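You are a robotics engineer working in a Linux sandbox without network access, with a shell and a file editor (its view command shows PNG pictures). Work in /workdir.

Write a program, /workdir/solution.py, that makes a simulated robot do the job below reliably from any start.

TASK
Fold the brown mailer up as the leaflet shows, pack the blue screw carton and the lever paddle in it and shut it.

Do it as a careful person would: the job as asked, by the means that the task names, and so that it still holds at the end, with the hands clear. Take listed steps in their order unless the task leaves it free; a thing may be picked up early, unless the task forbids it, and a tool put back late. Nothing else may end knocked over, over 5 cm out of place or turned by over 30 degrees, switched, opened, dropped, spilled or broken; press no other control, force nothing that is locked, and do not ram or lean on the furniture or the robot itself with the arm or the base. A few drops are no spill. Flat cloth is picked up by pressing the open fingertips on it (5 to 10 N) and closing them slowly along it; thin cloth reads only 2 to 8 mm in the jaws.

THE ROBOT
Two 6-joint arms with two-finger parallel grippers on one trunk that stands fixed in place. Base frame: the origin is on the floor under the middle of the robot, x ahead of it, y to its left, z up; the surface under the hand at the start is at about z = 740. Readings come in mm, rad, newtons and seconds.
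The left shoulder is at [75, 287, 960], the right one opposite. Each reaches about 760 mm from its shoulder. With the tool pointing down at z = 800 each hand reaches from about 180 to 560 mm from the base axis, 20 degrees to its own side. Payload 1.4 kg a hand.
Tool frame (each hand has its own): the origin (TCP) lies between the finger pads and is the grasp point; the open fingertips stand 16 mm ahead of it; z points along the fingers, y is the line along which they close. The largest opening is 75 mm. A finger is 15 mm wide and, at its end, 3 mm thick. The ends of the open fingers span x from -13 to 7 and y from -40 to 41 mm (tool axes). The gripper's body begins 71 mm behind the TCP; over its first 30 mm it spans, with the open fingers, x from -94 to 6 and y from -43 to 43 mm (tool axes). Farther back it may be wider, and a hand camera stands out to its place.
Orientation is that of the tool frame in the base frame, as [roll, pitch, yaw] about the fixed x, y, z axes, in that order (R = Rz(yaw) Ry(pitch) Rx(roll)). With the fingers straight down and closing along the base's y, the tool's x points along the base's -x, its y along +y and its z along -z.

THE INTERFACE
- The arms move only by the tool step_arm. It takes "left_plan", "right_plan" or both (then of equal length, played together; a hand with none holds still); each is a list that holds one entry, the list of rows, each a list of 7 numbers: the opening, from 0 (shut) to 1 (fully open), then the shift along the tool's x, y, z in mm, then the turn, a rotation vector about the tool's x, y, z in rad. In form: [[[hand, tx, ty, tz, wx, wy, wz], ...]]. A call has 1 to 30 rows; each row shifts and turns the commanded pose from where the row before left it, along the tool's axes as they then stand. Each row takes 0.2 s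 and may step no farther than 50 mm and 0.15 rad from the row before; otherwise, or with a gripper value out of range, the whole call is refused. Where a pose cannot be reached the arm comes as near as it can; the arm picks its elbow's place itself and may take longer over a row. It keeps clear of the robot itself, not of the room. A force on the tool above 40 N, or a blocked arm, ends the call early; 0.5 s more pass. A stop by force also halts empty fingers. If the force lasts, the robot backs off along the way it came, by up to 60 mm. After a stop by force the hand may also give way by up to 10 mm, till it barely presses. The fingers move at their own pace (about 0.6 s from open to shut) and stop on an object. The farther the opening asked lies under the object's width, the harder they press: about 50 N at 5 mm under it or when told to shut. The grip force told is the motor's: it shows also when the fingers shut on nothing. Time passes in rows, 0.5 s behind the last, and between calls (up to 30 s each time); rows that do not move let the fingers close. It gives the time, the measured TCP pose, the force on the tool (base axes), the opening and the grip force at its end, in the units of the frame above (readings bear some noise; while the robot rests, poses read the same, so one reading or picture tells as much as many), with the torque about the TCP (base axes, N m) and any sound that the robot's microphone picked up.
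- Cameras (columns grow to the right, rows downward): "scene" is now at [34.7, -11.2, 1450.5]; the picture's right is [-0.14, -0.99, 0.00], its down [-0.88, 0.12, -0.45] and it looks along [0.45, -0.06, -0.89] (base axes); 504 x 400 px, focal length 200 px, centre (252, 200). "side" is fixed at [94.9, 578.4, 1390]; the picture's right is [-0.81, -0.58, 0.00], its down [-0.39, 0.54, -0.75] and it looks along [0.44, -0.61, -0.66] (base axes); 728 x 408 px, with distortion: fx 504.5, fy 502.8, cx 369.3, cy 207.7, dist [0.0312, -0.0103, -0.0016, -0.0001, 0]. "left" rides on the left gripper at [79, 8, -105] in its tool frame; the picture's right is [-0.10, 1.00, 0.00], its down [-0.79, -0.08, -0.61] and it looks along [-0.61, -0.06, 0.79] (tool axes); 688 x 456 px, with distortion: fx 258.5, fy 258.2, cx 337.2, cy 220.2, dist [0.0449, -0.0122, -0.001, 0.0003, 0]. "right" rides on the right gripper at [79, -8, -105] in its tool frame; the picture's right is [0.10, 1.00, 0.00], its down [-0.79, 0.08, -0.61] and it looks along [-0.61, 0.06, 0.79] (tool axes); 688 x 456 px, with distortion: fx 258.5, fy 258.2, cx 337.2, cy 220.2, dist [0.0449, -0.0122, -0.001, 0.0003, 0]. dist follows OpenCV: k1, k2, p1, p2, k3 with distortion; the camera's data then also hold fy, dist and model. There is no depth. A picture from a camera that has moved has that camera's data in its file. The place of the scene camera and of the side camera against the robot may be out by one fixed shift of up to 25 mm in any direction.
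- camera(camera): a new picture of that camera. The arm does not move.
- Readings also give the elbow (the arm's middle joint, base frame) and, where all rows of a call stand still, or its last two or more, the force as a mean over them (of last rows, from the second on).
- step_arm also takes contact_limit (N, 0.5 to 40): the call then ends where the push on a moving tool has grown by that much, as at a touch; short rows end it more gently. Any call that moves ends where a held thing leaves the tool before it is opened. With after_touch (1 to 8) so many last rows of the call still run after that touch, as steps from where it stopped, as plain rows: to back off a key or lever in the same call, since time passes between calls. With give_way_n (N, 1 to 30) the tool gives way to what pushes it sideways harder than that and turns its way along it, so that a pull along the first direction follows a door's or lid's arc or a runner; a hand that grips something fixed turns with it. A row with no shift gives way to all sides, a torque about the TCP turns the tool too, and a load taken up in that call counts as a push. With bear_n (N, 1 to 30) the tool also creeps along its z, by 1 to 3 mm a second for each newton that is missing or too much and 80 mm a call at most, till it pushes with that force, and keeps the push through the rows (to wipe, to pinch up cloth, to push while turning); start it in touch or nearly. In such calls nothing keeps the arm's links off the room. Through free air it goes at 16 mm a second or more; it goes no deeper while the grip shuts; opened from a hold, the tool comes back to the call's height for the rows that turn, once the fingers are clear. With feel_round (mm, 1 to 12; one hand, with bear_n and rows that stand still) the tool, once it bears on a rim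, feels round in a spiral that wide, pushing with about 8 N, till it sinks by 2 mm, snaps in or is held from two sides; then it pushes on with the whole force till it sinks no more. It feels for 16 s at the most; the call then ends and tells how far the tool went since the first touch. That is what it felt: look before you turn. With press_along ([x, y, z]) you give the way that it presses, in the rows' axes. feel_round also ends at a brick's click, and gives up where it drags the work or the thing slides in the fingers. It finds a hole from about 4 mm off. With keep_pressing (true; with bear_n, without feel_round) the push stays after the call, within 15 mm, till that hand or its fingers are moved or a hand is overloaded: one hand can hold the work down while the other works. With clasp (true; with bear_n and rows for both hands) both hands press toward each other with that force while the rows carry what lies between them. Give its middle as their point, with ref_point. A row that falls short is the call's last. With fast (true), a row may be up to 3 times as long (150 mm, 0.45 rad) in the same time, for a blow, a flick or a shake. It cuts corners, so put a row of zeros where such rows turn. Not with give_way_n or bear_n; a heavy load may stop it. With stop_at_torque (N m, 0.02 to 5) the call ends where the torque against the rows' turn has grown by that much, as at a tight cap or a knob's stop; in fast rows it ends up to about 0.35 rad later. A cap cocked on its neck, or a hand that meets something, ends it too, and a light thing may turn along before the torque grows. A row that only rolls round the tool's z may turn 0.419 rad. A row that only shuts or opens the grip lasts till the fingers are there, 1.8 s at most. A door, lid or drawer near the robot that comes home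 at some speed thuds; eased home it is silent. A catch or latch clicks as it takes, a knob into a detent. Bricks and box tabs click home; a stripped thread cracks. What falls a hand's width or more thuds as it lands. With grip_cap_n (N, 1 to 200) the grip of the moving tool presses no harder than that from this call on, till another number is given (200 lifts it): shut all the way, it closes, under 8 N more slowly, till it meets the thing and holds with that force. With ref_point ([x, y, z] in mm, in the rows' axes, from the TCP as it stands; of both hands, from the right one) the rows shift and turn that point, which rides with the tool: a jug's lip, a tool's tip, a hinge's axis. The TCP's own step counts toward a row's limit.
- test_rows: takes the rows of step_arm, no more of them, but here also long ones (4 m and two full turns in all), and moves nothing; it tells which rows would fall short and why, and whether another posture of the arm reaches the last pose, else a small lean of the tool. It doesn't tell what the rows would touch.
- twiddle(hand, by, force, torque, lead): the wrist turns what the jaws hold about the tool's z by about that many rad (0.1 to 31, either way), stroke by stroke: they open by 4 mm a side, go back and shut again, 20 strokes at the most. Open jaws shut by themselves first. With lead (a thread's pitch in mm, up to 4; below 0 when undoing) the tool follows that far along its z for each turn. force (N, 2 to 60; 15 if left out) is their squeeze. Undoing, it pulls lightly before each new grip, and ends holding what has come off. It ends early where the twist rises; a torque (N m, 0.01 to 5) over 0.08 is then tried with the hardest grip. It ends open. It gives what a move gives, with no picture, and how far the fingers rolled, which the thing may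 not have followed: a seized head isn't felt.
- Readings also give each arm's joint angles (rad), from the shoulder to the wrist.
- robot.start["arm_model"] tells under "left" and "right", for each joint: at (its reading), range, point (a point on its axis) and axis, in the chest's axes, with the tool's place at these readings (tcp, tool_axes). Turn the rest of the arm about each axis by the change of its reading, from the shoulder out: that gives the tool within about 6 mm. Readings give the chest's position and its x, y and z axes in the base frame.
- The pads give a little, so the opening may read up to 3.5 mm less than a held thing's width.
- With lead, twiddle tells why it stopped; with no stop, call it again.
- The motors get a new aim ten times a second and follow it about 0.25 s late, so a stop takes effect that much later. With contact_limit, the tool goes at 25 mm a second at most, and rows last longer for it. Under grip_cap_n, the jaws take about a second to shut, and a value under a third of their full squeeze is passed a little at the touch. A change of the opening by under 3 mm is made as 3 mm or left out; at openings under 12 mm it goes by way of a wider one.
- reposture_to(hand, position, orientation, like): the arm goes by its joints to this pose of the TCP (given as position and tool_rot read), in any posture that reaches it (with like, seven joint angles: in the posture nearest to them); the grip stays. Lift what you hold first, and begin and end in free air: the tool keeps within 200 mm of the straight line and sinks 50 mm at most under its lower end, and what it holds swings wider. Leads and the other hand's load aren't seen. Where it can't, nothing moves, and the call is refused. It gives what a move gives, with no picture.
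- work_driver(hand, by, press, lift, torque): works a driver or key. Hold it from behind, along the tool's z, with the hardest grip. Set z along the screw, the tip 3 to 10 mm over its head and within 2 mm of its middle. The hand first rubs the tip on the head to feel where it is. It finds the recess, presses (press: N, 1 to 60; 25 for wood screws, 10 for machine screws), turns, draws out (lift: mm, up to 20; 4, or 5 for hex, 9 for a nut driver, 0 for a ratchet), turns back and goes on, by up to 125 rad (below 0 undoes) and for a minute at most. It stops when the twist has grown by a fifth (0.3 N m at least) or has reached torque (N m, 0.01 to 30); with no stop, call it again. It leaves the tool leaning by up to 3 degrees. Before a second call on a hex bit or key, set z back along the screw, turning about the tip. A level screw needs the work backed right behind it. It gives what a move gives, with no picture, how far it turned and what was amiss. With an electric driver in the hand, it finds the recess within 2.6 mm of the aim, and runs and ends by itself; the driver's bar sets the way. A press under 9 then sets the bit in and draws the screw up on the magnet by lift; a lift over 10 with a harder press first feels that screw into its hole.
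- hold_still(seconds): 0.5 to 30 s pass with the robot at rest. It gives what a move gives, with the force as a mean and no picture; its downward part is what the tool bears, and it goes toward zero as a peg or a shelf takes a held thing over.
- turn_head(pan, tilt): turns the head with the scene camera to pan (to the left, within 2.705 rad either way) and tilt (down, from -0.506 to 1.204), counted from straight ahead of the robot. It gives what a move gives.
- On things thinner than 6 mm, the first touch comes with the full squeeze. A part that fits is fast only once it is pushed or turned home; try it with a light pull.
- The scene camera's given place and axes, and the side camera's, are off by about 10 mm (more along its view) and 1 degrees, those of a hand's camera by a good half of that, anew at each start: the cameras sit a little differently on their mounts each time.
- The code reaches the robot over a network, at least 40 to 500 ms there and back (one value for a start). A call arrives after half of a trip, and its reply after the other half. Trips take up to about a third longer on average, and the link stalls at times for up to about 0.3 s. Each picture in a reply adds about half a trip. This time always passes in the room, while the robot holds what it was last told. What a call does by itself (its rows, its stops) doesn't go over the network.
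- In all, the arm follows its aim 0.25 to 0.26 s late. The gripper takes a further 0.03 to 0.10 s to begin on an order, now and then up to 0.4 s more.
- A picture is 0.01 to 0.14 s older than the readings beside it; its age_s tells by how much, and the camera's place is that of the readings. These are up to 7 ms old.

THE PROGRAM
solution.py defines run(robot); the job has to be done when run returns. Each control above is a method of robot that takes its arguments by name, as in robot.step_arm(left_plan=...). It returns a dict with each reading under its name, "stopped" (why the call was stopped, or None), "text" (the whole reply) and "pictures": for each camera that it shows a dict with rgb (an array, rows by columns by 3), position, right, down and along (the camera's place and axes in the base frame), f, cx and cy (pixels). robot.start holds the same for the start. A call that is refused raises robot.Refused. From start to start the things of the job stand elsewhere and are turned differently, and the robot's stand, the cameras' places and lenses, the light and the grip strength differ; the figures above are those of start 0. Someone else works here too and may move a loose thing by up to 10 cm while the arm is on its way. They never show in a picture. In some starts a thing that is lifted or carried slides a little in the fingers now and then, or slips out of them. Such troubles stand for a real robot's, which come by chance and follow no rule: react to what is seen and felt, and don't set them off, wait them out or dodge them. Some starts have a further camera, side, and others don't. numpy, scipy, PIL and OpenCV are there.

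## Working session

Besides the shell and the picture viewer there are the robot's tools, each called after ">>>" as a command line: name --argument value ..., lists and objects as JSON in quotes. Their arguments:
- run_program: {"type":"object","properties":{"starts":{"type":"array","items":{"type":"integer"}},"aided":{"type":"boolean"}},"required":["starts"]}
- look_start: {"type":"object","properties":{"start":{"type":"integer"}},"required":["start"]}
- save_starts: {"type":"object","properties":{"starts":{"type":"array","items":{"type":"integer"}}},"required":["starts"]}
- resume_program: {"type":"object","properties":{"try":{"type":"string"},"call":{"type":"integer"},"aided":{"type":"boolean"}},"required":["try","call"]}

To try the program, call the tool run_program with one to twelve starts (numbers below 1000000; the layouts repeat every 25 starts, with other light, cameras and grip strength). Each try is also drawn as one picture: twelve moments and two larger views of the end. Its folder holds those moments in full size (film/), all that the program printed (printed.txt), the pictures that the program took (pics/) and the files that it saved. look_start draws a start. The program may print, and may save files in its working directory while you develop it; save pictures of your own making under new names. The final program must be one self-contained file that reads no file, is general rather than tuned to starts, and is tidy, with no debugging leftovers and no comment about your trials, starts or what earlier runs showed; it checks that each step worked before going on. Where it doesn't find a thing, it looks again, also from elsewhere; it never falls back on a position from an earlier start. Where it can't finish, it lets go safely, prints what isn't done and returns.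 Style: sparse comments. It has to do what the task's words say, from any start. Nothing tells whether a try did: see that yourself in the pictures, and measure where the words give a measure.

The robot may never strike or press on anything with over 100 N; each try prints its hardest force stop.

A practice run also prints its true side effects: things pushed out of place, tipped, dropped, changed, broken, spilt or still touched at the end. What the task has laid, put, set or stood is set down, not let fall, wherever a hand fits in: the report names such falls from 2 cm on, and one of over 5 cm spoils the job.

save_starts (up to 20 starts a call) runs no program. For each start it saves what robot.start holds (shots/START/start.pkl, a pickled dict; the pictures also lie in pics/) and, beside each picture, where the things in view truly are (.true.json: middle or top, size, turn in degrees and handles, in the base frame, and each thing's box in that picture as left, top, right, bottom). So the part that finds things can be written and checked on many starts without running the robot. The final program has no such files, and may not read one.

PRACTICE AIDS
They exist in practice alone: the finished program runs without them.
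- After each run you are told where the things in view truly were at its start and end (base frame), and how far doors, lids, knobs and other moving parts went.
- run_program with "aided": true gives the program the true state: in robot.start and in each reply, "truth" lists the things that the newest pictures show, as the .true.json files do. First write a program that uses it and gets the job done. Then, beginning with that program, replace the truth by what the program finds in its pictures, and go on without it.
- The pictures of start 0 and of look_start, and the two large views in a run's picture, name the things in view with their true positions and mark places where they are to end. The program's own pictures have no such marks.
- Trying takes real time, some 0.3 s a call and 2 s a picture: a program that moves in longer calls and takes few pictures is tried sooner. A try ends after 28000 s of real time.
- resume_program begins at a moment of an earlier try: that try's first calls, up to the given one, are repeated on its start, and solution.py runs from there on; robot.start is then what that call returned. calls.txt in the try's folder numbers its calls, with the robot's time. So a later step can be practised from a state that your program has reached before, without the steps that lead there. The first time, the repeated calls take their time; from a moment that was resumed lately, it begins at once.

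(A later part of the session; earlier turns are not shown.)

```bash
cd /workdir && cat dev/p1_core.py
```

```text
"""Folds the roll-end mailer, packs the screw carton and the lever paddle, and shuts the lid."""
import re
from collections import namedtuple
from contextlib import suppress

import cv2
import numpy as np
from scipy.optimize import least_squares
from scipy.spatial.transform import Rotation

TABLE = 740.0
CARD = 3.0
JOINTS = [0, 1, 3, 4, 5, 6]
STIFFNESS = np.array([80, 80, 80, 10, 10, 10.0])
TIP = np.array([1.5, 0, 16.0])
BENT_ELBOW = 0.9  # with a straighter elbow the joints' friction reads as a large force
PLATFORM = (170, 890)  # how far ahead and how high the robot's platform stands
UP = np.array([0, 0, 1.0])


class Failed(Exception):
    pass


class Stopped(Failed):
    """A hand pressed too hard, or fell short of its aim."""

    def __init__(self, why, rows_left):
        super().__init__(why)
        self.short, self.cramped, self.rows_left = "reach" in why, "body" in why, rows_left


# ---------------------------------------------------------------- geometry

def turn(v):
    return Rotation.from_rotvec(v).as_matrix()


def turn_of(R):
    return Rotation.from_matrix(R).as_rotvec()


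def about(axis, degrees):
    return turn(np.radians(degrees) * np.asarray(axis, float))


def pose(p=(0, 0, 0), R=None):
    T = np.eye(4)
    T[:3, 3] = p
    if R is not None:
        T[:3, :3] = R
    return T


def inv(T):
    return pose(-T[:3, :3].T @ T[:3, 3], T[:3, :3].T)


def apply(T, P):
    return np.asarray(P, float) @ T[:3, :3].T + T[:3, 3]


def nudge(x):
    return pose(x[:3], turn(np.asarray(x[3:6]) / 1000))


def flat(x, y, yaw):
    return pose([x, y, TABLE], about(UP, yaw))


def yaw_of(T):
    return np.degrees(np.arctan2(T[1, 0], T[0, 0]))


def wrap(degrees):
    return (degrees + 180) % 360 - 180


def facing(heading=0, pitch=0, roll=0):
    """Fingers down, camera looking along heading; pitch swings them that way, roll to its left."""
    return about(UP, heading) @ about([1, 0, 0], roll) @ about([0, -1, 0], pitch) @ np.diag([-1.0, 1, -1])


def raised(T, dz):
    return pose(T[:3, 3] + dz * UP, T[:3, :3])


def between(A, B, t):
    R = A[:3, :3] @ turn(turn_of(A[:3, :3].T @ B[:3, :3]) * t)
    return pose(A[:3, 3] + (B[:3, 3] - A[:3, 3]) * t, R)


def gap(A, B):
    return np.linalg.norm(A[:3, 3] - B[:3, 3]), np.linalg.norm(turn_of(A[:3, :3].T @ B[:3, :3]))


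def moved(A, B):
    distance, angle = gap(A, B)
    return distance + 120 * angle


def unit(v):
    v = np.asarray(v, float)
    return v / (np.linalg.norm(v, axis=-1, keepdims=True) + 1e-9)


# ---------------------------------------------------------------- arms

class Arm:
    """One arm: its kinematics, its calibration and its joint friction."""

    SPREAD = np.array([10, 10, 8, 15, 15, 15, 20, 30, 30, 45, 35, 25, 5, 5, 8, 12, 12, 12, 2, 1.5, 1.5])
    PRIOR = np.r_[np.zeros(18), 4, 1.5, 1.5]

    def __init__(self, name, start):
        self.name, self.side = name, 1 if name == "left" else -1
        model = start["arm_model"][name]
        chest = pose(start["chest position"], np.array(start["chest axes"]).T)
        self.zero = np.array(model["at"])[JOINTS]
        self.range = np.array(model["range"])[JOINTS]
        self.points = apply(chest, np.array(model["point"])[JOINTS])
        self.axes = unit(np.array(model["axis"])[JOINTS] @ chest[:3, :3].T)
        self.home = chest @ pose(model["tcp"], Rotation.from_matrix(np.array(model["tool_axes"]).T).as_matrix())
        self.mount = inv(self.home) @ Picture(start["pictures"][name]).place
        self.cal = self.PRIOR.copy()
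        self.q, self.aim = self.zero.copy(), self.zero.copy()
        self.sent = self.home.copy()
        self.drag = {1: np.array([6, 21, 12, 19, 19, 15.0]) / 1000, -1: np.array([-6, -26, -19, -19, -19, -15.0]) / 1000}
        self.grip, self.press, self.grasp = 1.0, 0, None
        self.opening = 75.0
        self.goal = self.tip()

    def chain(self, q):
        T, axes, points = np.eye(4), [], []
        for R, p, a in zip(turn(self.axes * (q - self.zero)[:, None]), self.points, self.axes):
            axes.append(T[:3, :3] @ a)
            points.append(T[:3, :3] @ p + T[:3, 3])
            T = T @ pose(p - R @ p, R)
        return T @ self.home, np.array(axes), np.array(points)

    def jacobian(self, q, point=(0, 0, 0)):
        T, axes, points = self.chain(q)
        T = T @ pose(point)
        return T, np.vstack([np.cross(axes, T[:3, 3] - points).T, axes.T])

    def footing(self, cal):
        centre = pose([400, 0, 800])
        return centre @ nudge(cal[:6]) @ inv(centre)

    def lag(self):
        return self.aim - self.q

    def links(self, q=None, lag=None, cal=None):
        """Joint angles of the links: the readings, less the gears' play, plus the offsets."""
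        q, lag = self.q if q is None else q, self.lag() if lag is None else lag
        cal = self.cal if cal is None else cal
        return q + (cal[6:12] - np.r_[cal[18:21], 0, 0, 0] * np.tanh(lag / 0.005)) / 1000

    def tool(self, q=None, lag=None, cal=None):
        cal = self.cal if cal is None else cal
        return self.footing(cal) @ self.chain(self.links(q, lag, cal))[0]

    def tip(self):
        return self.tool() @ pose(TIP)

    def camera(self, q=None, lag=None, cal=None):
        cal = self.cal if cal is None else cal
        return self.tool(q, lag, cal) @ self.mount @ nudge(cal[12:18])

    def solve(self, T, q):
        """Link angles that put the fingertips at T, and how far they miss."""
        T = inv(self.footing(self.cal)) @ T
        limits = self.range + self.cal[6:12, None] / 1000 + [0.05, -0.05]
        limits[2, 0] = BENT_ELBOW
        weight = np.array([1, 1, 1, 200, 200, 200.0])
        for _ in range(50):
            F, J = self.jacobian(q, TIP)
            error = np.r_[T[:3, 3] - F[:3, 3], turn_of(T[:3, :3] @ F[:3, :3].T)] * weight
            if np.linalg.norm(error) < 0.05:
                break
            J = J * weight[:, None]
            for _ in range(2):
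                step = np.linalg.solve(J.T @ J + 25 * np.eye(6), J.T @ error)
                blocked = (q <= limits[:, 0]) & (step < 0) | (q >= limits[:, 1]) & (step > 0)
                if not blocked.any():
                    break
                J[:, blocked] = 0
            if np.abs(step).max() < 1e-5:
                break
            q = np.clip(q + step * min(1, 0.4 / np.abs(step).max()), limits[:, 0], limits[:, 1])
        return q, np.linalg.norm(error)

    def reaches(self, T, berth=0):
        q, miss = self.solve(T, self.links())
        return miss < 1 and self.clears(q, berth)

    def clears(self, q, berth):
        """Whether camera and wrist are clear of the robot's own platform."""
        F, axes, points = self.chain(q)
        wrist = apply(F, [-44, 0, -166])
        parts = np.array([(F @ self.mount)[:3, 3], wrist, points[3], wrist + 68 * unit(axes[4] * (axes[4] @ (points[4] - wrist)))])
        return np.all(np.linalg.norm(np.maximum(parts[:, ::2] - PLATFORM, 0), axis=1) - berth > (22, 36, 36, 36))

    def bearing(self, spot):
        d = np.asarray(spot)[:2] - self.points[0, :2]
        return np.degrees(np.arctan2(d[1], d[0]))

    def leaning(self, spot, heading, lean=0, sway=0, room=0):
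        """A pose with the fingers leant away from the shoulder, and further if the reach needs it."""
        out = about(UP, self.bearing(spot))
        for extra in range(0, 70, 3):
            T = pose(spot, out @ about([1, 0, 0], sway) @ about([0, -1, 0], lean + extra) @ out.T @ facing(heading))
            if self.reaches(T) and self.reaches(raised(T, room)):
                return T
        raise Failed(f"the {self.name} hand cannot reach {np.round(spot)}")

    def eased(self, T):
        """T, tipped away from the shoulder as far as the reach needs."""
        axis = about(UP, self.bearing(T[:3, 3])) @ [0, -1, 0]
        for extra in range(0, 70, 3):
            P = pose(T[:3, 3], about(axis, extra) @ T[:3, :3])
            if self.reaches(raised(P, 10)):
                return P
        raise Failed(f"the {self.name} hand cannot reach {np.round(T[:3, 3])}")

    def near(self, T):
        """The reachable pose that is nearest to T."""
        return self.footing(self.cal) @ self.chain(self.solve(T, self.links())[0])[0] @ pose(TIP)

    def above(self, T, height):
        return self.eased(raised(T, TABLE + height - T[2, 3]))

    def load(self, q):
        J = self.jacobian(q, [-44, 0, -130])[1]
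        return np.array([1, 0.35 + 0.65 * abs(J[2, 1]) / 380, 1, 1, 1, 1])

    def strength(self, T, most=30):
        """How hard the soft joints can press down at T before the arm counts as blocked."""
        q = self.solve(T, self.links())[0]
        J = self.jacobian(q, TIP)[1]
        give = J[:3] @ (J[2] / 1000 / STIFFNESS)
        return min(most, 100 / np.linalg.norm(give))

    def aims(self, path, pushes):
        """Motor aims along a path of fingertip poses, leading each joint by its friction."""
        q = self.links()
        extreme, way, out = q.copy(), np.zeros(6), []
        slack = np.array([1.2, 1.5, 1.5, 3, 4, 6]) / 1000
        play = np.r_[self.cal[18:21], 0, 0, 0] / 1000
        for T, push in zip(path, pushes):
            q, miss = self.solve(T, q)
            if miss > 12:
                raise Failed(f"the {self.name} hand cannot reach {np.round(T[:3, 3])}")
            moved = q - extreme
            way = np.where(np.abs(moved) > slack, np.sign(moved), way)
            extreme = np.where(moved * way > 0, q, extreme)
            ahead, behind = self.drag[1] * self.load(q) + play, self.drag[-1] * self.load(q) - play
            lead = np.where(way > 0, ahead, np.where(way < 0, behind, np.clip(self.lag(), 0.6 * behind, 0.6 * ahead)))
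            lead += self.jacobian(q, TIP)[1][:len(push)].T @ push / 1000 / STIFFNESS
            out.append(np.clip(q - self.cal[6:12] / 1000 + lead, self.range[:, 0] + 0.004, self.range[:, 1] - 0.004))
        self.way = way
        return out

    def learn(self, before):
        """Updates the friction from a move through free air."""
        lag = self.lag() / self.load(self.q)
        for j in range(6):
            way = int(self.way[j])
            if way and (self.q[j] - before[j]) * way > 0.004 and 0.3 < lag[j] / self.drag[way][j] < 2.2:
                self.drag[way][j] += 0.3 * (lag[j] - self.drag[way][j])


class Rig:
    """Both arms and the cameras."""

    def __init__(self, robot):
        self.robot = robot
        self.left, self.right = Arm("left", robot.start), Arm("right", robot.start)
        self.arms = (self.left, self.right)
        self.clicks = 0

    def arm_at(self, side):
        return self.left if side > 0 else self.right

    def take(self, reply):
        for arm in self.arms:
            arm.q = np.array(reply[arm.name + "_joint angles"])[JOINTS]
            arm.opening = reply[arm.name + "_opening"]
        self.clicks += str(reply.get("heard")).count("click")
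        return reply

    def send(self, aims, grips=None, carrying=False, **options):
        """Plays motor aims, one per row, for one or both arms."""
        grips = grips or {}
        rows, last, origin = {arm: [] for arm in aims}, {arm: arm.sent for arm in aims}, []
        for i in range(max(map(len, aims.values()))):
            new = {arm: arm.chain(q[min(i, len(q) - 1)])[0] for arm, q in aims.items()}
            parts = 1 + max(int(max(d / 49, a / 0.147)) for d, a in (gap(last[arm], new[arm]) for arm in aims))
            for arm in aims:
                if arm in grips:
                    arm.grip = np.clip(grips[arm][min(i, len(grips[arm]) - 1)], 0, 1)
                steps = [between(last[arm], new[arm], k / parts) for k in range(parts + 1)]
                for A, B in zip(steps, steps[1:]):
                    D = inv(A) @ B
                    rows[arm].append([float(v) for v in np.r_[arm.grip, D[:3, 3], turn_of(D[:3, :3])]])
            last, origin = new, origin + [i] * parts
        for k in range(0, len(origin), 30):
            reply = self.take(self.robot.step_arm(**{arm.name + "_plan": [r[k:k + 30]] for arm, r in rows.items()}, **options))
            trouble = reply["stopped"] or next((f"{key}: {reply[key]}" for key in reply if "out of reach" in key), None)
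            if not trouble:
                continue
            holders = [arm for arm in self.arms if arm.press and arm not in aims and reply["stopped"]]
            for arm in aims:
                self.anchor(arm, reply)
            self.resync(self.arms if reply["stopped"] else aims)
            for arm in holders:
                self.bear(arm, arm.press)
            row = re.search(r"rows? (\d+)", trouble)
            i = origin[min(k + int(row[1]) - 1 if row else k + 29, len(origin) - 1)]
            if "left the tool" in trouble and carrying:
                raise Failed("the hand has lost its load")
            if not ("left the tool" in trouble or any(arm.name in trouble for arm in holders)):
                raise Stopped(trouble, origin[-1] + 1 - i)
            aims, grips = ({arm: v[min(i, len(v) - 1):] for arm, v in d.items()} for d in (aims, grips))
            return self.send(aims, grips, carrying, **options)
        for arm, q in aims.items():
            arm.sent, arm.aim = last[arm], q[-1]

    def bear(self, arm, force):
        """Presses down where the fingertips stand, and keeps that up."""
        arm.press = 0
        for share in (0.6, 1, 1):
            self.follow({arm: [arm.tip()]}, push={arm: -share * force * UP})
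        arm.press = force

    def anchor(self, arm, reply):
        """Sets the arm's command to its reading, since it is not known after rows that were cut short."""
        with suppress(self.robot.Refused):
            self.robot.reposture_to(hand=arm.name, position=reply[arm.name + "_position"],
                                    orientation=reply[arm.name + "_tool_rot"], like=reply[arm.name + "_joint angles"])

    def resync(self, arms):
        for arm in arms:
            arm.aim, arm.sent = arm.q.copy(), arm.chain(arm.q)[0]
            arm.goal = arm.tip()

    def follow(self, paths, push=None, grips=None, free=False, rest=1, chances=2, **options):
        """Takes the fingertips along paths (a pose per row), pushing with the given forces, or with less after an overload."""
        aims, before, forces = {}, {}, {}
        for arm, path in paths.items():
            force = (push or {}).get(arm, np.zeros(3))
            forces[arm] = np.broadcast_to(force, (len(path), np.shape(force)[-1]))
            aims[arm] = arm.aims(path, forces[arm])
            aims[arm] += aims[arm][-1:] * rest
            before[arm] = arm.q
        try:
            self.send(aims, grips, **options)
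        except Stopped as stop:
            if not push:  # out of reach, or the joints' friction has read as a force
                misses = {arm: [moved(arm.goal, T) for T in path] for arm, path in paths.items()}
                onward = {arm: path[min(np.argmin(misses[arm]) + 3, len(path) - 1):] for arm, path in paths.items()}
                if stop.short and max(miss[-1] for miss in misses.values()) < 20:
                    return
                if chances:
                    grips = grips and {arm: v[-1:] for arm, v in grips.items()}
                    detour = {arm: [arm.near(pose([25, 0, 10]) @ arm.goal)] * (stop.cramped and arm.name in str(stop)) for arm in paths}
                    paths = {arm: self.line(arm.goal, detour[arm] + path, 40 if stop.short else 10) for arm, path in onward.items()}
                    return self.follow(paths, None, grips, False, rest, (chances - 1) * stop.short, **options)
            if not (chances and push and len(paths) == 1):
                raise
            i = min(len(aims[arm]) - stop.rows_left, len(path) - 1)
            ramp = self.line(arm.goal, [path[i]] * 3, 6)
            shares = np.clip(np.arange(len(ramp) + len(path) - i) - len(ramp) + 3, 0, 4)[:, None] / 5
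            rows = np.r_[[i] * len(ramp), i:len(path)]
            grips = grips and {arm: [grips[arm][min(k, len(grips[arm]) - 1)] for k in rows]}
            return self.follow({arm: ramp + path[i:]}, {arm: shares * forces[arm][rows]}, grips, False, rest, chances - 1, **options)
        for arm, path in paths.items():
            arm.goal = path[-1]
            if free:
                arm.learn(before[arm])

    def line(self, start, poses, step):
        path = []
        for B in poses:
            distance, angle = gap(start, B)
            count = max(1, int(np.ceil(max(distance / step, angle / min(0.13, step / 100)))))
            path += [between(start, B, (i + 1) / count) for i in range(count)]
            start = B
        return path

    def move(self, goals, step=40, free=True, exact=0, **options):
        """Straight lines through one or more poses for each arm; exact is a tolerance in mm."""
        paths = {arm: self.line(arm.goal, T if isinstance(T, list) else [T], step) for arm, T in goals.items()}
        self.follow(paths, free=free, **options)
        for _ in range(3 if exact else 0):
            off = {arm: [arm.goal] for arm in goals if gap(arm.tip(), arm.goal)[0] > exact}
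            if not off:
                break
            self.trim(off)

    def travel(self, goals, **options):
        """Goes by the joints, rising on the way where the fingertips would dip."""
        paths = {}
        for arm, poses in goals.items():
            paths[arm], start = [], arm.goal
            a = arm.solve(start, arm.links())[0]
            for end in poses if isinstance(poses, list) else [poses]:
                b = arm.solve(end, a)[0]
                distance, angle = gap(start, end)
                count = 1 + int(max(distance / 40, angle / 0.125))
                for t in np.arange(1, count) / count:
                    T = arm.footing(arm.cal) @ arm.chain(a + (b - a) * t)[0] @ pose(TIP)
                    lifted = raised(T, max(0, min(start[2, 3], end[2, 3]) - T[2, 3]))
                    paths[arm].append(lifted if arm.solve(lifted, a + (b - a) * t)[1] < 5 else T)
                paths[arm].append(end)
                a, start = b, end
        self.follow(paths, free=True, **options)

    def trim(self, arms):
        aims = {}
        for arm in arms:
            miss = arm.solve(arm.goal, arm.links())[0] - arm.links()
            fresh = arm.aims([arm.goal], np.zeros((1, 3)))[0]
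            onward = (miss * arm.lag() > 0) & (np.abs(arm.lag()) > 0.5 * np.abs(fresh - arm.q - miss))
            aims[arm] = [np.where(onward, arm.aim + miss, fresh)] * 2
        self.send(aims)

    def jaws(self, grips, **options):
        self.send({arm: [arm.aim] * 2 for arm in grips}, {arm: [g] for arm, g in grips.items()}, **options)

    def look(self, arm=None):
        name = arm.name if arm else "scene"
        picture = Picture(self.robot.camera(camera=name)["pictures"][name])
        if arm:
            T, J = arm.jacobian(arm.q)
            now = picture.place @ inv(arm.mount)
            arm.q = arm.q + np.linalg.solve(J, np.r_[now[:3, 3] - T[:3, 3], turn_of(now[:3, :3] @ T[:3, :3].T)])
            picture.arm, picture.q, picture.lag, picture.place = arm, arm.q.copy(), arm.lag(), arm.camera()
        return picture


# ---------------------------------------------------------------- pictures

class Picture:
    arm = cache = small = None

    def __init__(self, data):
        self.rgb = np.asarray(data["rgb"])
        self.focal = np.array([data["f"], data.get("fy", data["f"])])
        self.centre = np.array([data["cx"], data["cy"]])
        self.dist = np.array(data.get("dist", [0] * 5), float)
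        axes = Rotation.from_matrix(np.array([data["right"], data["down"], data["along"]]).T).as_matrix()
        self.place = pose(data["position"], axes)

    def project(self, P, place=None):
        T = self.place if place is None else place
        c = (np.asarray(P, float) - T[:3, 3]) @ T[:3, :3]
        x, y = (c[..., i] / np.maximum(c[..., 2], 1e-2) for i in (0, 1))
        k1, k2, p1, p2, _ = self.dist
        r = np.minimum(x * x + y * y, 3.2)
        k = 1 + k1 * r + k2 * r * r
        xy = np.stack([x * k + 2 * p1 * x * y + p2 * (r + 2 * x * x), y * k + p1 * (r + 2 * y * y) + 2 * p2 * x * y], -1)
        return self.centre + self.focal * xy

    def sample(self, image, uv, outside=np.nan):
        uv = np.clip(uv, -1e4, 1e4).astype(np.float32)
        return cv2.remap(image, uv[..., 0], uv[..., 1], cv2.INTER_LINEAR, borderValue=(outside,) * 3)

    def channels(self):
        """Brightness, red over blue, and that ratio relative to the card's, as told from the table's."""
        if self.cache is None:
            rgb = cv2.GaussianBlur(self.rgb.astype(np.float32), (0, 0), 0.7)
            light, red = rgb.mean(2) + 8, rgb[..., 0] - rgb[..., 2]
            warmth = np.where(light > 70, red / light, np.nan)
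            table = self.sample(warmth, self.project(np.mgrid[340:660:8, -560:560:8, TABLE:TABLE + 1].T[0]))
            table = table[table < 0.05]
            self.cache = light, red, red / light - 0.64 - (np.percentile(table, 35) if table.size > 50 else -0.2)
        return self.cache

    def kinds(self):
        """A small map of the picture, 1 on card and -1 on the table, and its scale."""
        if self.small is None:
            light, _, tone = self.channels()
            kinds = ((tone > -0.22) & (light > 30)) - 1.0 * ((tone < -0.55) & (light > 60))
            zoom = 0.5 if self.arm else 1
            self.small = cv2.resize(kinds, None, fx=zoom, fy=zoom, interpolation=cv2.INTER_AREA), zoom
        return self.small
```

```bash
cd /workdir && cat dev/p4_hands.py && sed -n 1,310p dev/p5_job.py
```

```text
# ---------------------------------------------------------------- what the hands do with card

def down(force):
    return np.array([0, 0, -float(force), 0, 0, 0])


class Fork:
    """Poses of a hand whose jaws open across a crease: u runs along the flat flap, z out of the card."""

    def __init__(self, arm, frame, way=None, pitch=0):
        self.arm, self.frame, self.pitch = arm, frame, pitch
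        self.floor = CARD / 2 + 5.5 * abs(np.sin(np.radians(pitch)))
        self.way = way or (1 if wrap(yaw_of(frame) - arm.bearing(frame[:3, 3])) < 0 else -1)
        self.force = arm.strength(self(0, 0, 0, 70), 25)

    def __call__(self, u, z, lean=0, width=0, pitch=None, along=0):
        """The inner fingertip at (u, z); lean points the fingers outward."""
        a = np.radians(lean)
        spot = [u + width / 2 * np.cos(a), self.way * along, z + width / 2 * np.sin(a)]
        return self.frame @ pose(spot, facing(90 * self.way, self.pitch if pitch is None else pitch, -self.way * lean))

    def weight(self, T, downward, inward, offset):
        """A push, in shares of the full one, that acts that far toward the inner finger."""
        force = -self.force * (downward * UP + inward * self.frame[:3, 0])
        return np.r_[force, np.cross(T[:3, 1] * self.way * offset, force)]


class Hands(Scout):
    slips = 0  # strokes in a row that have lost a flat flap

    def rise(self, arm, height=70):
        self.follow({arm: [arm.near(raised(arm.tip(), z)) for z in (0, 4, 15, 40, height)]})

    def pinch(self, arm, force, what, least=0.8, most=9):
        """Shuts the jaws, and tells by their opening that the thing is between them."""
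        self.jaws({arm: 0}, grip_cap_n=force)
        dbg('pinched ' + what, arm, None)
        if DRY[0]: arm.opening = least + 2
        if not least < arm.opening < most:
            raise Failed(f"the jaws missed the {what}")

    def hold(self, arm, T, force=30):
        """Pins the card to the table with the shut fingers."""
        self.travel({arm: raised(T, 70)}, grips={arm: [0]}, grip_cap_n=200)
        self.move({arm: raised(T, 7)}, step=18, free=False)
        self.follow({arm: [raised(T, h) for h in (4, 1, 0, 0)]}, push={arm: [down(f) for f in (0, 3, 7, 10)]})
        force = arm.strength(T, force)
        while force > 16 and not arm.clears(arm.aims([arm.tip()], [down(force)])[0], 4):  # the aim lies far beyond the table
            force -= 1
        self.bear(arm, force)

    def release(self, arm, height=60):
        arm.press = 0
        self.follow({arm: [arm.near(raised(arm.tip(), z)) for z in (0, 6, 16, min(35, height), height)]}, push={arm: [down(f) for f in (8, 0, 0, 0, 0)]})

    def unhand(self, arm, opening):
        """Stops pressing and opens the jaws."""
        arm.press = 0
        T = arm.tip()
        self.follow({arm: [T] * 4 + [raised(T, 1)] * 2}, grips={arm: [arm.grip] * 3 + [opening]})

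    def let_go(self, arm, opening=0.35, height=70):
        self.unhand(arm, opening)
        self.rise(arm, height)

    def lift(self, arm, fork, length, tops):
        """Squeezes a flat flap from crease to edge and tips it up, stroke by stroke; tells whether the last one held it."""
        u, before = max(-8, length - 70), self.box
        self.travel({arm: raised(fork(u, fork.floor, -2.3, 75), 70)}, grips={arm: [1]}, grip_cap_n=200)
        if self.observe() > 25:
            raise Failed("the mailer has been moved")
        fork.frame = self.box @ inv(before) @ fork.frame
        note('lift', fork.pitch, fork.force)
        fork = self.plant(arm, fork, u)
        for top in tops:
            self.squeeze(arm, fork, length - u - 2)
            if DRY[0]: arm.opening = 64
            before, after = arm.opening, self.stroke(arm, fork, top)
            self.slips = (self.slips + 1) * (after < before - 11 and before > 63)
            if after < 47:  # the flap stands steep between the jaws
                break
        self.rise(arm, 95)
        return after > before - 11

    def plant(self, arm, fork, u):
        """Stands the open fingers astride a flap with the weight on the inner one, just behind the crease."""
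        T = aim = fork(u, fork.floor, -2.3, 75)
        for again in (True, True, False):
            self.move({arm: raised(aim, 6)}, step=15, free=False, exact=1.5)
            self.follow({arm: [raised(aim, h) for h in (3, 0, 0)]}, push={arm: [fork.weight(T, f, 0, 0) for f in (0.05, 0.25, 0.55)]})
            for _ in range(2):
                self.follow({arm: [arm.tip()]}, push={arm: fork.weight(T, 1, 0.1, 22)})
            drift = (arm.tip() - T)[:3, 3] * [1, 1, 0]
            note('plant', arm.name, fork.frame[:3, :3].T @ (arm.tip() - T)[:3, 3])
            if not again or abs(drift @ fork.frame[:3, 0]) < 3.5:
                break
            self.release(arm, 16)
            aim = pose(-drift) @ aim
        return Fork(arm, arm.tip() @ inv(T) @ fork.frame @ pose([u, 0, 0]), fork.way, fork.pitch)

    def squeeze(self, arm, fork, width):
        """Shuts the jaws on the flap's edge; where the outer finger passes over it, tilts the hand further."""
        for lean in np.array([-2.5, -4.5, -6.5]) - 1.7 * (self.slips % 3):
            T = fork(0, fork.floor, lean, width)
            self.follow({arm: [T]}, push={arm: fork.weight(T, 1, 0.14, 0.3 * width)}, grips={arm: [0]}, grip_cap_n=0.44 * fork.force, rest=3)
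            note('squeeze', lean, arm.opening)
            if arm.opening > 40 or DRY[0]:
                return
            self.spread(arm, fork, 0, lean - 2)
        raise Failed("the jaws slip over the flap's edge")

    def spread(self, arm, fork, lean, end):
        """Opens the jaws and rolls the hand from lean to end, all on the inner fingertip."""
        widths = np.r_[np.linspace(arm.opening, 75, 2 + int((75 - arm.opening) / 20))[1:], 75]
        path = [fork(0, fork.floor, lean, w) for w in widths] + [fork(0, fork.floor, a, 75) for a in np.linspace(lean, end, 2 + int(lean / 7))[1:]]
        self.follow({arm: path}, push={arm: [fork.weight(T, 0.85, 0, 30) for T in path]}, grips={arm: widths / 75}, grip_cap_n=200)

    def stroke(self, arm, fork, top):
        """Tips a squeezed flap up by rolling the hand over the inner finger, lets go and rolls back; gives its last width."""
        width = arm.opening
        path = [fork(0, fork.floor, a, width) for a in [0, 4, 9, *np.linspace(15, top, 2 + int((top - 15) / 7))]]
        self.follow({arm: path}, push={arm: [fork.weight(T, 1, 0.16, width / 2) for T in path]}, grips={arm: [(width - 14) / 75]})
        dbg('stroke', arm, fork.frame)
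        width = arm.opening
        self.spread(arm, fork, top, -2.3)
        return width

    def sweep(self, arm, crease, stations, orient, stiffness, step=14, rest=1):
        """Pushes a flap round its crease; a station is (place along the crease, angle, radius).

        orient is the hand's orientation, or one for each station.
        """
        turns = [pose(R=R) for R in np.broadcast_to(orient, (len(stations), 3, 3))]
        path, pushes = [], []
        for a, b, A, B in zip(stations, stations[1:], turns, turns[1:]):
            length = max(abs(b[0] - a[0]), np.radians(abs(b[1] - a[1])) * b[2], abs(b[2] - a[2]))
            count = 1 + int(max(length / step, gap(A, B)[1] / 0.12))
            rub = 0.3 * np.clip((b[2] - a[2]) / 10, -1, 1)
            for t in np.arange(1, count + 1) / count:
                along, angle, radius = np.add(a, t * np.subtract(b, a))
                c, s = np.cos(np.radians(angle)), np.sin(np.radians(angle))
                path.append(pose(apply(crease, [radius * c, along, radius * s]), between(A, B, t)[:3, :3]))
                force = stiffness * np.clip(10 + angle, 0, 29 + 0.4 * angle) / radius * (b[1] > a[1])
                pushes.append(crease[:3, :3] @ [-s + rub * c, 0, c + rub * s] * force)
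        self.follow({arm: path}, push={arm: pushes}, rest=rest)

    def polar(self, arm, crease):
        x, _, z = apply(inv(crease), arm.tip()[:3, 3])
        return np.degrees(np.arctan2(z, x)) % 360, np.hypot(x, z)

    def flatten(self, arm, crease, goal=163):
        """Bears down on a wall that leans over the floor, so that it springs back no further than upright."""
        for share in (0.7, 1, 1, 1, 1):
            angle = np.radians(self.polar(arm, crease)[0])
            way = crease[:3, :3] @ [-np.sin(angle), 0, np.cos(angle)]
            self.follow({arm: [arm.tip()]}, push={arm: share * arm.strength(arm.tip(), 26) * way}, rest=2)
            dbg(f'flatten {np.round(self.polar(arm, crease))}', arm, crease)
            if self.polar(arm, crease)[0] > goal:
                break

    def trace(self, forks, stations, step=12, **options):
        """Takes the inner fingertips through stations: a fork's six numbers, then the push along u and z."""
        rows = []
        for a, b in zip(stations, stations[1:]):
            change = np.subtract(b, a)
            count = 1 + int(max(np.abs(change[:6]) / [step, step, 7, 16, 7, step]))
            rows += [a + change * k / count for k in range(1, count + 1)]
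        self.follow({fork.arm: [fork(*row[:6]) for row in rows] for fork in forks},
                    push={fork.arm: [fork.frame[:3, :3] @ [row[6], 0, row[7]] for row in rows] for fork in forks},
                    grips={fork.arm: [row[3] / 75 for row in rows] for fork in forks}, **options)


# ---------------------------------------------------------------- front and back walls

class Walls(Hands):
    lifts = 0

    def turned(self, side):
        """Where the mailer lies while its long walls are folded: the lid toward that side."""
        return flat(max(384, self.edge + 62), -80 * side, -90 + 85 * side)

    def square(self):
        """Where the mailer lies for the rest of the job: the lid away from the robot."""
        return flat(max(396, self.edge + 70), 0, -90)

    def lid_side(self):
        return 1 if wrap(yaw_of(self.box) + 90) > 0 else -1

    def front_forks(self, pitches):
        return [(arm, Fork(arm, self.hinge("front", along), way, pitch))
                for pitch in pitches for along in (-28, 28, -60, 60) for arm in self.arms for way in (1, -1)]

    def lifters(self):
        """The hands and forks that can lift the front wall where it lies."""
        for arm, fork in self.front_forks((0, 8, 16)):
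            poses = raised(fork(-5, 3, 0, 75), 95), fork(-12, 3, -3, 60), fork(5, 3, 46, 75), fork(-12, 3, 46, 20)
            if fork.force > 24 and all(arm.reaches(T, 32) for T in poses) and arm.strength(fork(0, 3, 42, 62)) > 18:
                yield arm, fork

    def strokes(self, goals):
        """Ways to push the blank by its edge, best first: the fingertip's track and where the blank ends."""
        found, limit = [], max(self.edge + 430, apply(self.box, EDGE_POINTS)[:, 0].max() + 3)
        items = np.array([place[:3, 3] for place in self.places.values()])
        for x, y, way, s, skew in ((*edge, s, skew) for edge in PUSH_EDGES for s in (1, -1) for skew in (-25, 0, 25)):
            point, inward = np.array([s * x, y, 0]), about(UP, way)[0] * [s, -1, 0]
            force, lever = about(UP, skew) @ inward, point - BALANCE
            spin = np.cross(lever, force) / GYRATION ** 2
            scale = 10 / np.linalg.norm(force + np.cross(spin, lever))
            step = pose(BALANCE) @ pose(force * scale, turn(spin * scale)) @ pose(-BALANCE)
            box, track = self.box, [apply(self.box, point - d * inward) for d in (17, 10, 3)]
            for _ in range(16):
                box = box @ step
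                outline = apply(box, EDGE_POINTS[::3])
                track = track + [apply(box, point - 3 * inward)]
                if outline[:, 0].max() > limit or np.linalg.norm(outline[:, None] - items, axis=-1).min() < 50:
                    break
                if min(spot[0] for spot in track) > self.edge + 30 and apply(box, BALANCE)[0] > self.edge + 60:
                    found.append((min(moved(box, goal) + 80 * gap(box, goal)[1] for goal in goals), track, box))
        return [stroke[1:] for stroke in sorted(found, key=lambda stroke: stroke[0])]

    def shove(self, goals):
        """Slides the flat blank toward one of the goals with a fingertip on the table behind its edge."""
        for track, box in self.strokes(goals):
            arm, way = self.arm_at(np.sign(track[0][1] + track[-1][1])), unit(track[-1] - track[0])
            tries = (pose(R=about(UP, arm.bearing(track[0])) @ facing(0, lean)) for lean in (0, 10, 20, 30))
            T = next((T for T in tries if T[:3, 2] @ way < 0.15 and all(
                arm.reaches(pose(spot) @ T) for spot in (track[0] + 70 * UP, track[-1], track[-1] + 70 * UP))), None)
            if T is not None:
                break
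        else:
            raise Failed("no hand can move the mailer")
        path = [pose(spot - 3 * UP) @ T for spot in track]
        note('shove', arm.name, apply(inv(self.box), track[2]), track[0], track[-1], T[:3, 2], '->', box[:2, 3], wrap(yaw_of(box) + 90))
        self.travel({arm: raised(path[0], 70)}, grips={arm: [0]})
        if self.observe() < 6:
            self.move({arm: raised(path[0], 10)}, step=18, free=False, exact=2)
            self.follow({arm: [raised(path[0], h) for h in (7, 4, 1, 0)]}, push={arm: [down(f) for f in (0, 2, 5, 8)]})
            push = 7 * way - 7 * UP
            for k in range(0, len(path) + 3, 4):
                self.follow({arm: (path + path[-1:] * 3)[k:k + 4]}, push={arm: push}, rest=2)
                dbg(f'shoved {push}', arm, None)
                push = push + np.clip(0.15 * (arm.goal - arm.tip())[:3, 3], -3, 3) * [1, 1, 0]
            self.box = box
        self.rise(arm)
        self.park(arm)
        self.observe()

    def draw_near(self):
        """Moves the blank until a hand can lift its front wall."""
        s, turned = self.lid_side(), abs(wrap(yaw_of(self.box) + 90))
        if not any(self.lifters()):
            self.shove([flat(max(390, self.edge + 75), y * s, -90 + s * np.clip(turned, *span))
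                        for y, span in ((90, (55, 80)), (-55, (100, 125)))])
        return any(self.lifters())

    def stand_front(self):
        """Lifts the front wall far enough to serve as a handle."""
        angle = self.angles.get("front", 0)
        if angle < HANDLE and self.draw_near():
            self.slack.add("front")
            choices = list(self.lifters())
            self.lifts += 1
            self.lift(*choices[(self.lifts - 1) % len(choices)], 64.9, (32, 42, 40, 38) if angle < 15 else (42, 38))
            self.park()
            self.angles["front"] = 38
            self.observe({"front": 25})
        return self.angles.get("front", 0) >= HANDLE

    def astride_front(self, fork, width):
        """Where jaws of this width have the leaning front wall between them."""
        rest = np.radians(min(self.angles["front"], 90))
        depth = min(65 * np.sin(rest) - 12, 36)
        angle = max(rest, np.arctan2(depth, width - CARD))
        z, play = 20 * np.sin(rest) + 45 * np.sin(angle) - depth, width - CARD - depth / np.tan(angle)
        return fork(z / np.tan(angle) - CARD / 2 - min(0.6 * play, 20), z, 0, width)

    def take_front(self, arm, fork):
        """Closes the jaws round the front wall and follows it up as they stand it upright."""
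        widths, start = np.r_[67:20:-8, 20:2:-4], self.astride_front(fork, 75)
        over_lid = [arm.above(start, h) for h in (250, 170) if "lid" in self.slack]
        self.travel({arm: over_lid + [raised(start, 75)]}, grips={arm: [1]}, grip_cap_n=200)
        self.move({arm: start}, step=18, free=False)
        dbg('astride', arm, fork.frame)
        self.follow({arm: [self.astride_front(fork, w) for w in widths]}, grips={arm: widths / 75}, grip_cap_n=40, rest=0)
        self.pinch(arm, 40, "front wall")
        self.angles["front"] = max(self.angles["front"], 44)

    def bring(self, goal):
        """Slides the mailer toward goal by its front wall, as far as one grip allows."""
        if not self.stand_front():
            return False
        angle = np.radians(max(self.angles["front"], 44))
        recoil = pose([0, 11 / np.tan(angle) + 28 * np.cos(angle), 0])
        count = 2 + int(max(gap(self.box, goal)[0] / 22, gap(self.box, goal)[1] / 0.09))
        way = [between(self.box, goal @ inv(recoil), k / count) for k in range(count + 1)]
        best = (0,)
        for arm, fork in self.front_forks((20, 8, 30)):
            grip = inv(self.box) @ fork(-CARD / 2, 33, 0, CARD)
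            if best[0] <= count and all(arm.reaches(raised(self.astride_front(fork, 75), h)) for h in (0, 75)):
                reach = next((k for k, B in enumerate(way) if not arm.reaches(raised(B @ grip, 56))), count + 1)
                best = max(best, (reach, arm, fork), key=lambda c: c[0])
        if best[0] < 2:
            raise Failed("no hand can move the mailer")
        reach, arm, fork = best
        note('bring', arm.name, reach, count + 1, fork.pitch, fork.way)
        self.take_front(arm, fork)
        grip = inv(self.box) @ fork(-CARD / 2, apply(inv(fork.frame), arm.tip()[:3, 3])[2], 0, CARD)
        self.follow({arm: [raised(B @ grip, 3) for B in way[:reach]] + [way[reach - 1] @ grip]}, rest=2)
        dbg('brought', arm, None)
        self.box = way[reach - 1] @ recoil
        self.let_go(arm, 0.7, 80)
        self.park(arm)
        self.observe({"front": 15})
        return moved(self.box, goal) < 25

    def turn_sideways(self):
        return self.bring(self.turned(self.lid_side()))

    def turn_square(self):
        return self.bring(self.square())

    def lift_tuck(self):
        s = self.lid_side()
        arm = self.arm_at(s)
        self.slack.add("tuck")
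        self.lift(arm, Fork(arm, self.hinge("tuck", -20 * s), -s), 58.4, (35, 38))
        self.angles["tuck"] = 25
        return True

    def raise_back(self):
        """A finger goes in under the tuck flap, swings lid and back wall over and flattens the wall on the floor."""
        s = self.lid_side()
        arm, holder = self.arm_at(s), self.arm_at(-s)
        self.hold(holder, self.slant([-10 * s, -20, 4], 0, 24, -90 * s))
        self.observe()

        def finger(y, z, lean):
            return self.slant([-10 * s, y, z], 180, lean, -90 * s)

        crease, low, steep = self.hinge("back"), finger(0, 0, 55)[:3, :3], finger(0, 0, 48)[:3, :3]
        self.travel({arm: finger(315, 75, 55)}, grips={arm: [0]})
        self.move({arm: finger(305, 6, 55)}, step=15, free=False)
        self.move({arm: finger(270, 5, 55)}, step=8, free=False)
        self.slack |= {"back", "lid", ("back ear", 1), ("back ear", -1)}
        self.sweep(arm, crease, [(10 * s, *station) for station in BACK_RISE], low, 3)
        dbg('up', arm, crease)
        self.sweep(arm, crease, [(10 * s, *station) for station in BACK_OVER], [low] + [steep] * 3, 4.8, step=8)
        self.flatten(arm, crease)
        self.sweep(arm, crease, [(10 * s, 150, 55), (10 * s, 60, 55)], steep, 0)
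        self.release(holder, 90)
        self.move({arm: [finger(200, 50, 48), arm.above(finger(240, 0, 20), 230)]}, step=35)
        self.park()
        self.angles.update({"back": 80, "lid": -28, ("back ear", 1): -34, ("back ear", -1): -34})
        self.observe({"back": 25, "lid": 20, "tuck": 15, ("back ear", 1): 15, ("back ear", -1): 15})
        return self.angles["back"] > 72

    def raise_front(self):
        s = self.lid_side()
        arm, holder = self.arm_at(-s), self.arm_at(s)
        spot, start = self.at(-55 * s, 22, 4, -90 * s, 10), self.slant([40 * s, -135, 35], 0, 52, -90 * s)
        self.travel({holder: [holder.above(spot, h) for h in (250, 170, 100)]})
        self.hold(holder, spot)
        self.travel({arm: raised(start, 70)}, grips={arm: [0]})
        self.move({arm: start}, step=20)
        crease, orient = self.hinge("front"), start[:3, :3]
        self.slack |= {("front ear", 1), ("front ear", -1)}
        self.sweep(arm, crease, [(40 * s, 24, 78), (40 * s, 36, 58), (40 * s, 100, 56)], orient, 3.5)
        self.sweep(arm, crease, [(40 * s, 100, 56), (40 * s, 150, 56)], orient, 4.5)
        self.flatten(arm, crease)
        self.sweep(arm, crease, [(40 * s, 160, 56), (40 * s, 75, 58), (40 * s, 60, 90)], orient, 0)
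        self.release(holder, 90)
        self.move({holder: holder.above(spot, 250)})
        self.park()
        self.angles.update({"front": 85, ("front ear", 1): -34, ("front ear", -1): -34})
        self.observe({"front": 20, "back": 8, "lid": 8, ("front ear", 1): 15, ("front ear", -1): 15})
        return self.angles["front"] > 74


# Where the blank's right half can be pushed: a point on its edge and the way into the card.
PUSH_EDGES = [(200, 52.5, -90), (200, -52.5, 90), (227.5, 0, 180), (141, -86, 180), (141, 86, 180), (50, -121.4, 90), (108, -118, 90),
              (138, 187, 180), (116, 211.5, -109), (77, 256, 180), (35, 289.5, -90)]
BALANCE, GYRATION = np.array([0, 57, 0]), 145
HANDLE = 26  # degrees from which the jaws get round the front wall


# The finger's way round the back wall's crease: angle and radius. It eases off before it slides inward, or the lid would buckle.
BACK_RISE = [(1, 213), (8, 205), (20, 200), (35, 196), (55, 192), (75, 188), (100, 183), (77, 180), (74, 120), (77, 58), (100, 50)]
BACK_OVER = [(100, 50), (125, 55), (140, 55), (165, 55)]


# ---------------------------------------------------------------- ears and side walls

class Sides(Walls):
    leverage = 1.08  # by how much the fingertip's way round a side wall's crease is widened

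    def steady(self, arm):
        """One hand pins the floor on its own side, clear of walls and lid."""
        s = -arm.side
        T = self.slant([s * 30, -19, 4], s * 60, 28, s * 22)
        self.travel({arm: [raised(arm.goal, max(0, TABLE + 110 - arm.goal[2, 3])), raised(T, 110)]}, grips={arm: [0]})
        self.hold(arm, T)

    def fold_ear(self, arm, s):
        """Swings a back ear flat against its wall; s is 1 on the right."""
        x, z = np.array([s, 0, 0]), np.array([0, -1, 0])
        crease = self.box @ pose([s * 90, HALF_DEPTH, CARD / 2], about([1, 0, 0], -BACK_SAG) @ np.c_[x, np.cross(z, x), z])
        for k, (retreat, path) in enumerate(EAR_PATHS):
            stations = [(s * height, angle, radius) for height, angle, radius, *_ in path]
            poses = [arm.eased(pose(apply(crease, about([0, -1, 0], angle) @ [radius, along, 0]),
                                    self.slant([0, 0, 0], s * azimuth, lean, s * heading)[:3, :3]))
                     for (along, angle, radius), (*_, azimuth, lean, heading) in zip(stations, path)]
            turns = [T[:3, :3] for T in poses]
            outside = pose(poses[0][:3, 3] + self.box[:3, :3] @ [s * 50, 0, 0], turns[0])
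            if k == 0:
                self.travel({arm: arm.above(outside, 85)}, grips={arm: [0]})
            self.move({arm: [arm.above(outside, 40), poses[0]]}, step=22 if k else 11)
            dbg('start', arm, crease)
            self.sweep(arm, crease, stations, turns, 0.8, step=9, rest=2)
            dbg('end', arm, crease)
            if retreat:
                back = [(along, angle, radius + 6) for along, angle, radius in stations[:-retreat - 1:-1]]
                self.sweep(arm, crease, back, turns[:-retreat - 1:-1], 0, step=20, rest=0)
            self.follow({arm: [arm.tip() @ pose([0, 0, -d]) for d in (12, 35, 65)]}, rest=0)
        dbg('back', arm, crease)

    def turn_ear(self, arm, s):
        """Takes a front ear between the nearly shut jaws, turns it in beyond square and leaves it square."""
        def fork(angle, radius, pitch, aside=0, height=41, sag=6):
            wall = self.box @ pose([s * 90, -HALF_DEPTH, CARD / 2], about([1, 0, 0], sag) @ about(UP, 90 - s * (90 - angle)))
            return wall @ pose([radius, s * aside, height], facing(0, pitch))

        start = fork(12, 24, -16, -24, sag=2)
        self.travel({arm: raised(start, 55)}, grips={arm: [0.72]})
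        self.move({arm: start}, step=18, free=False, exact=3)
        dbg('start', arm, None)
        path = [fork(12, r, -16, aside, sag=3) for r, aside in ((27, -21), (30, -17), (33, -12), (35, -7), (36, -4))]
        self.follow({arm: path}, grips={arm: [0.6, 0.45, 0.3, 0.16, 0.06]}, rest=2)
        dbg('caught', arm, None)
        pitch = lambda angle: np.interp(angle, (12, 60, 110, 158), (-16, 4, 18, 24))
        self.follow({arm: [fork(a, 36 + a / 27, pitch(a)) for a in np.linspace(12, 163, 21)]}, rest=2)
        dbg('turned', arm, None)
        self.follow({arm: [fork(a, 40, 22, sag=sag) for a, sag in zip(np.linspace(148, 96, 6), np.linspace(6, 0, 6))]})
        try:
            self.pinch(arm, 14, "front ear")
        except Failed:  # it may stand square beside the jaws
            self.rise(arm)
            self.right_wall(arm, -1, 6)
        self.follow({arm: [arm.tip()]}, grips={arm: [0.3]})
        self.rise(arm, height=70)

    def right_wall(self, arm, f, sag):
        """Takes the front or back wall by the ear on this hand's side and turns it upright."""
        s = -arm.side
        hinge = self.box @ pose([0, f * HALF_DEPTH, CARD / 2])
        grip = inv(hinge) @ self.at(s * 90, f * 27, 33, 0, 24 + 6 * f)
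        path = [hinge @ pose(R=about([1, 0, 0], -f * a)) @ grip for a in np.linspace(sag, -6, 3 + int(sag / 5))]
        self.travel({arm: raised(path[0], 55)}, grips={arm: [0.45]})
        self.move({arm: path[0]}, step=18, free=False)
        self.pinch(arm, 14, "ear")
        self.follow({arm: path[1:]}, push={arm: self.box[:3, :3] @ [0, -1.5 * f, -3]}, rest=2)
        dbg('righted', arm, None)

    def lift_side(self, arm):
        """Bends the side flap's end up, so that a finger gets under it."""
        s = -arm.side
        inner, enough = ("inner", s), 11
        for tops in ((28, 30), (30,), (30,), ()):
            if self.angles.get(inner, 0) > enough or self.angles.get(("outer", s), 0) > 25:
                return
            if not tops:
                raise Failed("the side flap stays flat")
            held = self.lift(arm, Fork(arm, self.hinge(inner, -30 * s), s, 14), 65.3, tops)
            self.slack.add(inner)
            self.angles[inner], enough = 12, 9 if held else 11
            self.observe({inner: 12})

    def lay_side(self, arm):
        """Presses the side flap's end down again where it stands too steep for a finger to lift the flap by it."""
        s = -arm.side
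        outer, rim, inner = (self.angles.get((name, s), 0) for name in ("outer", "rim", "inner"))
```

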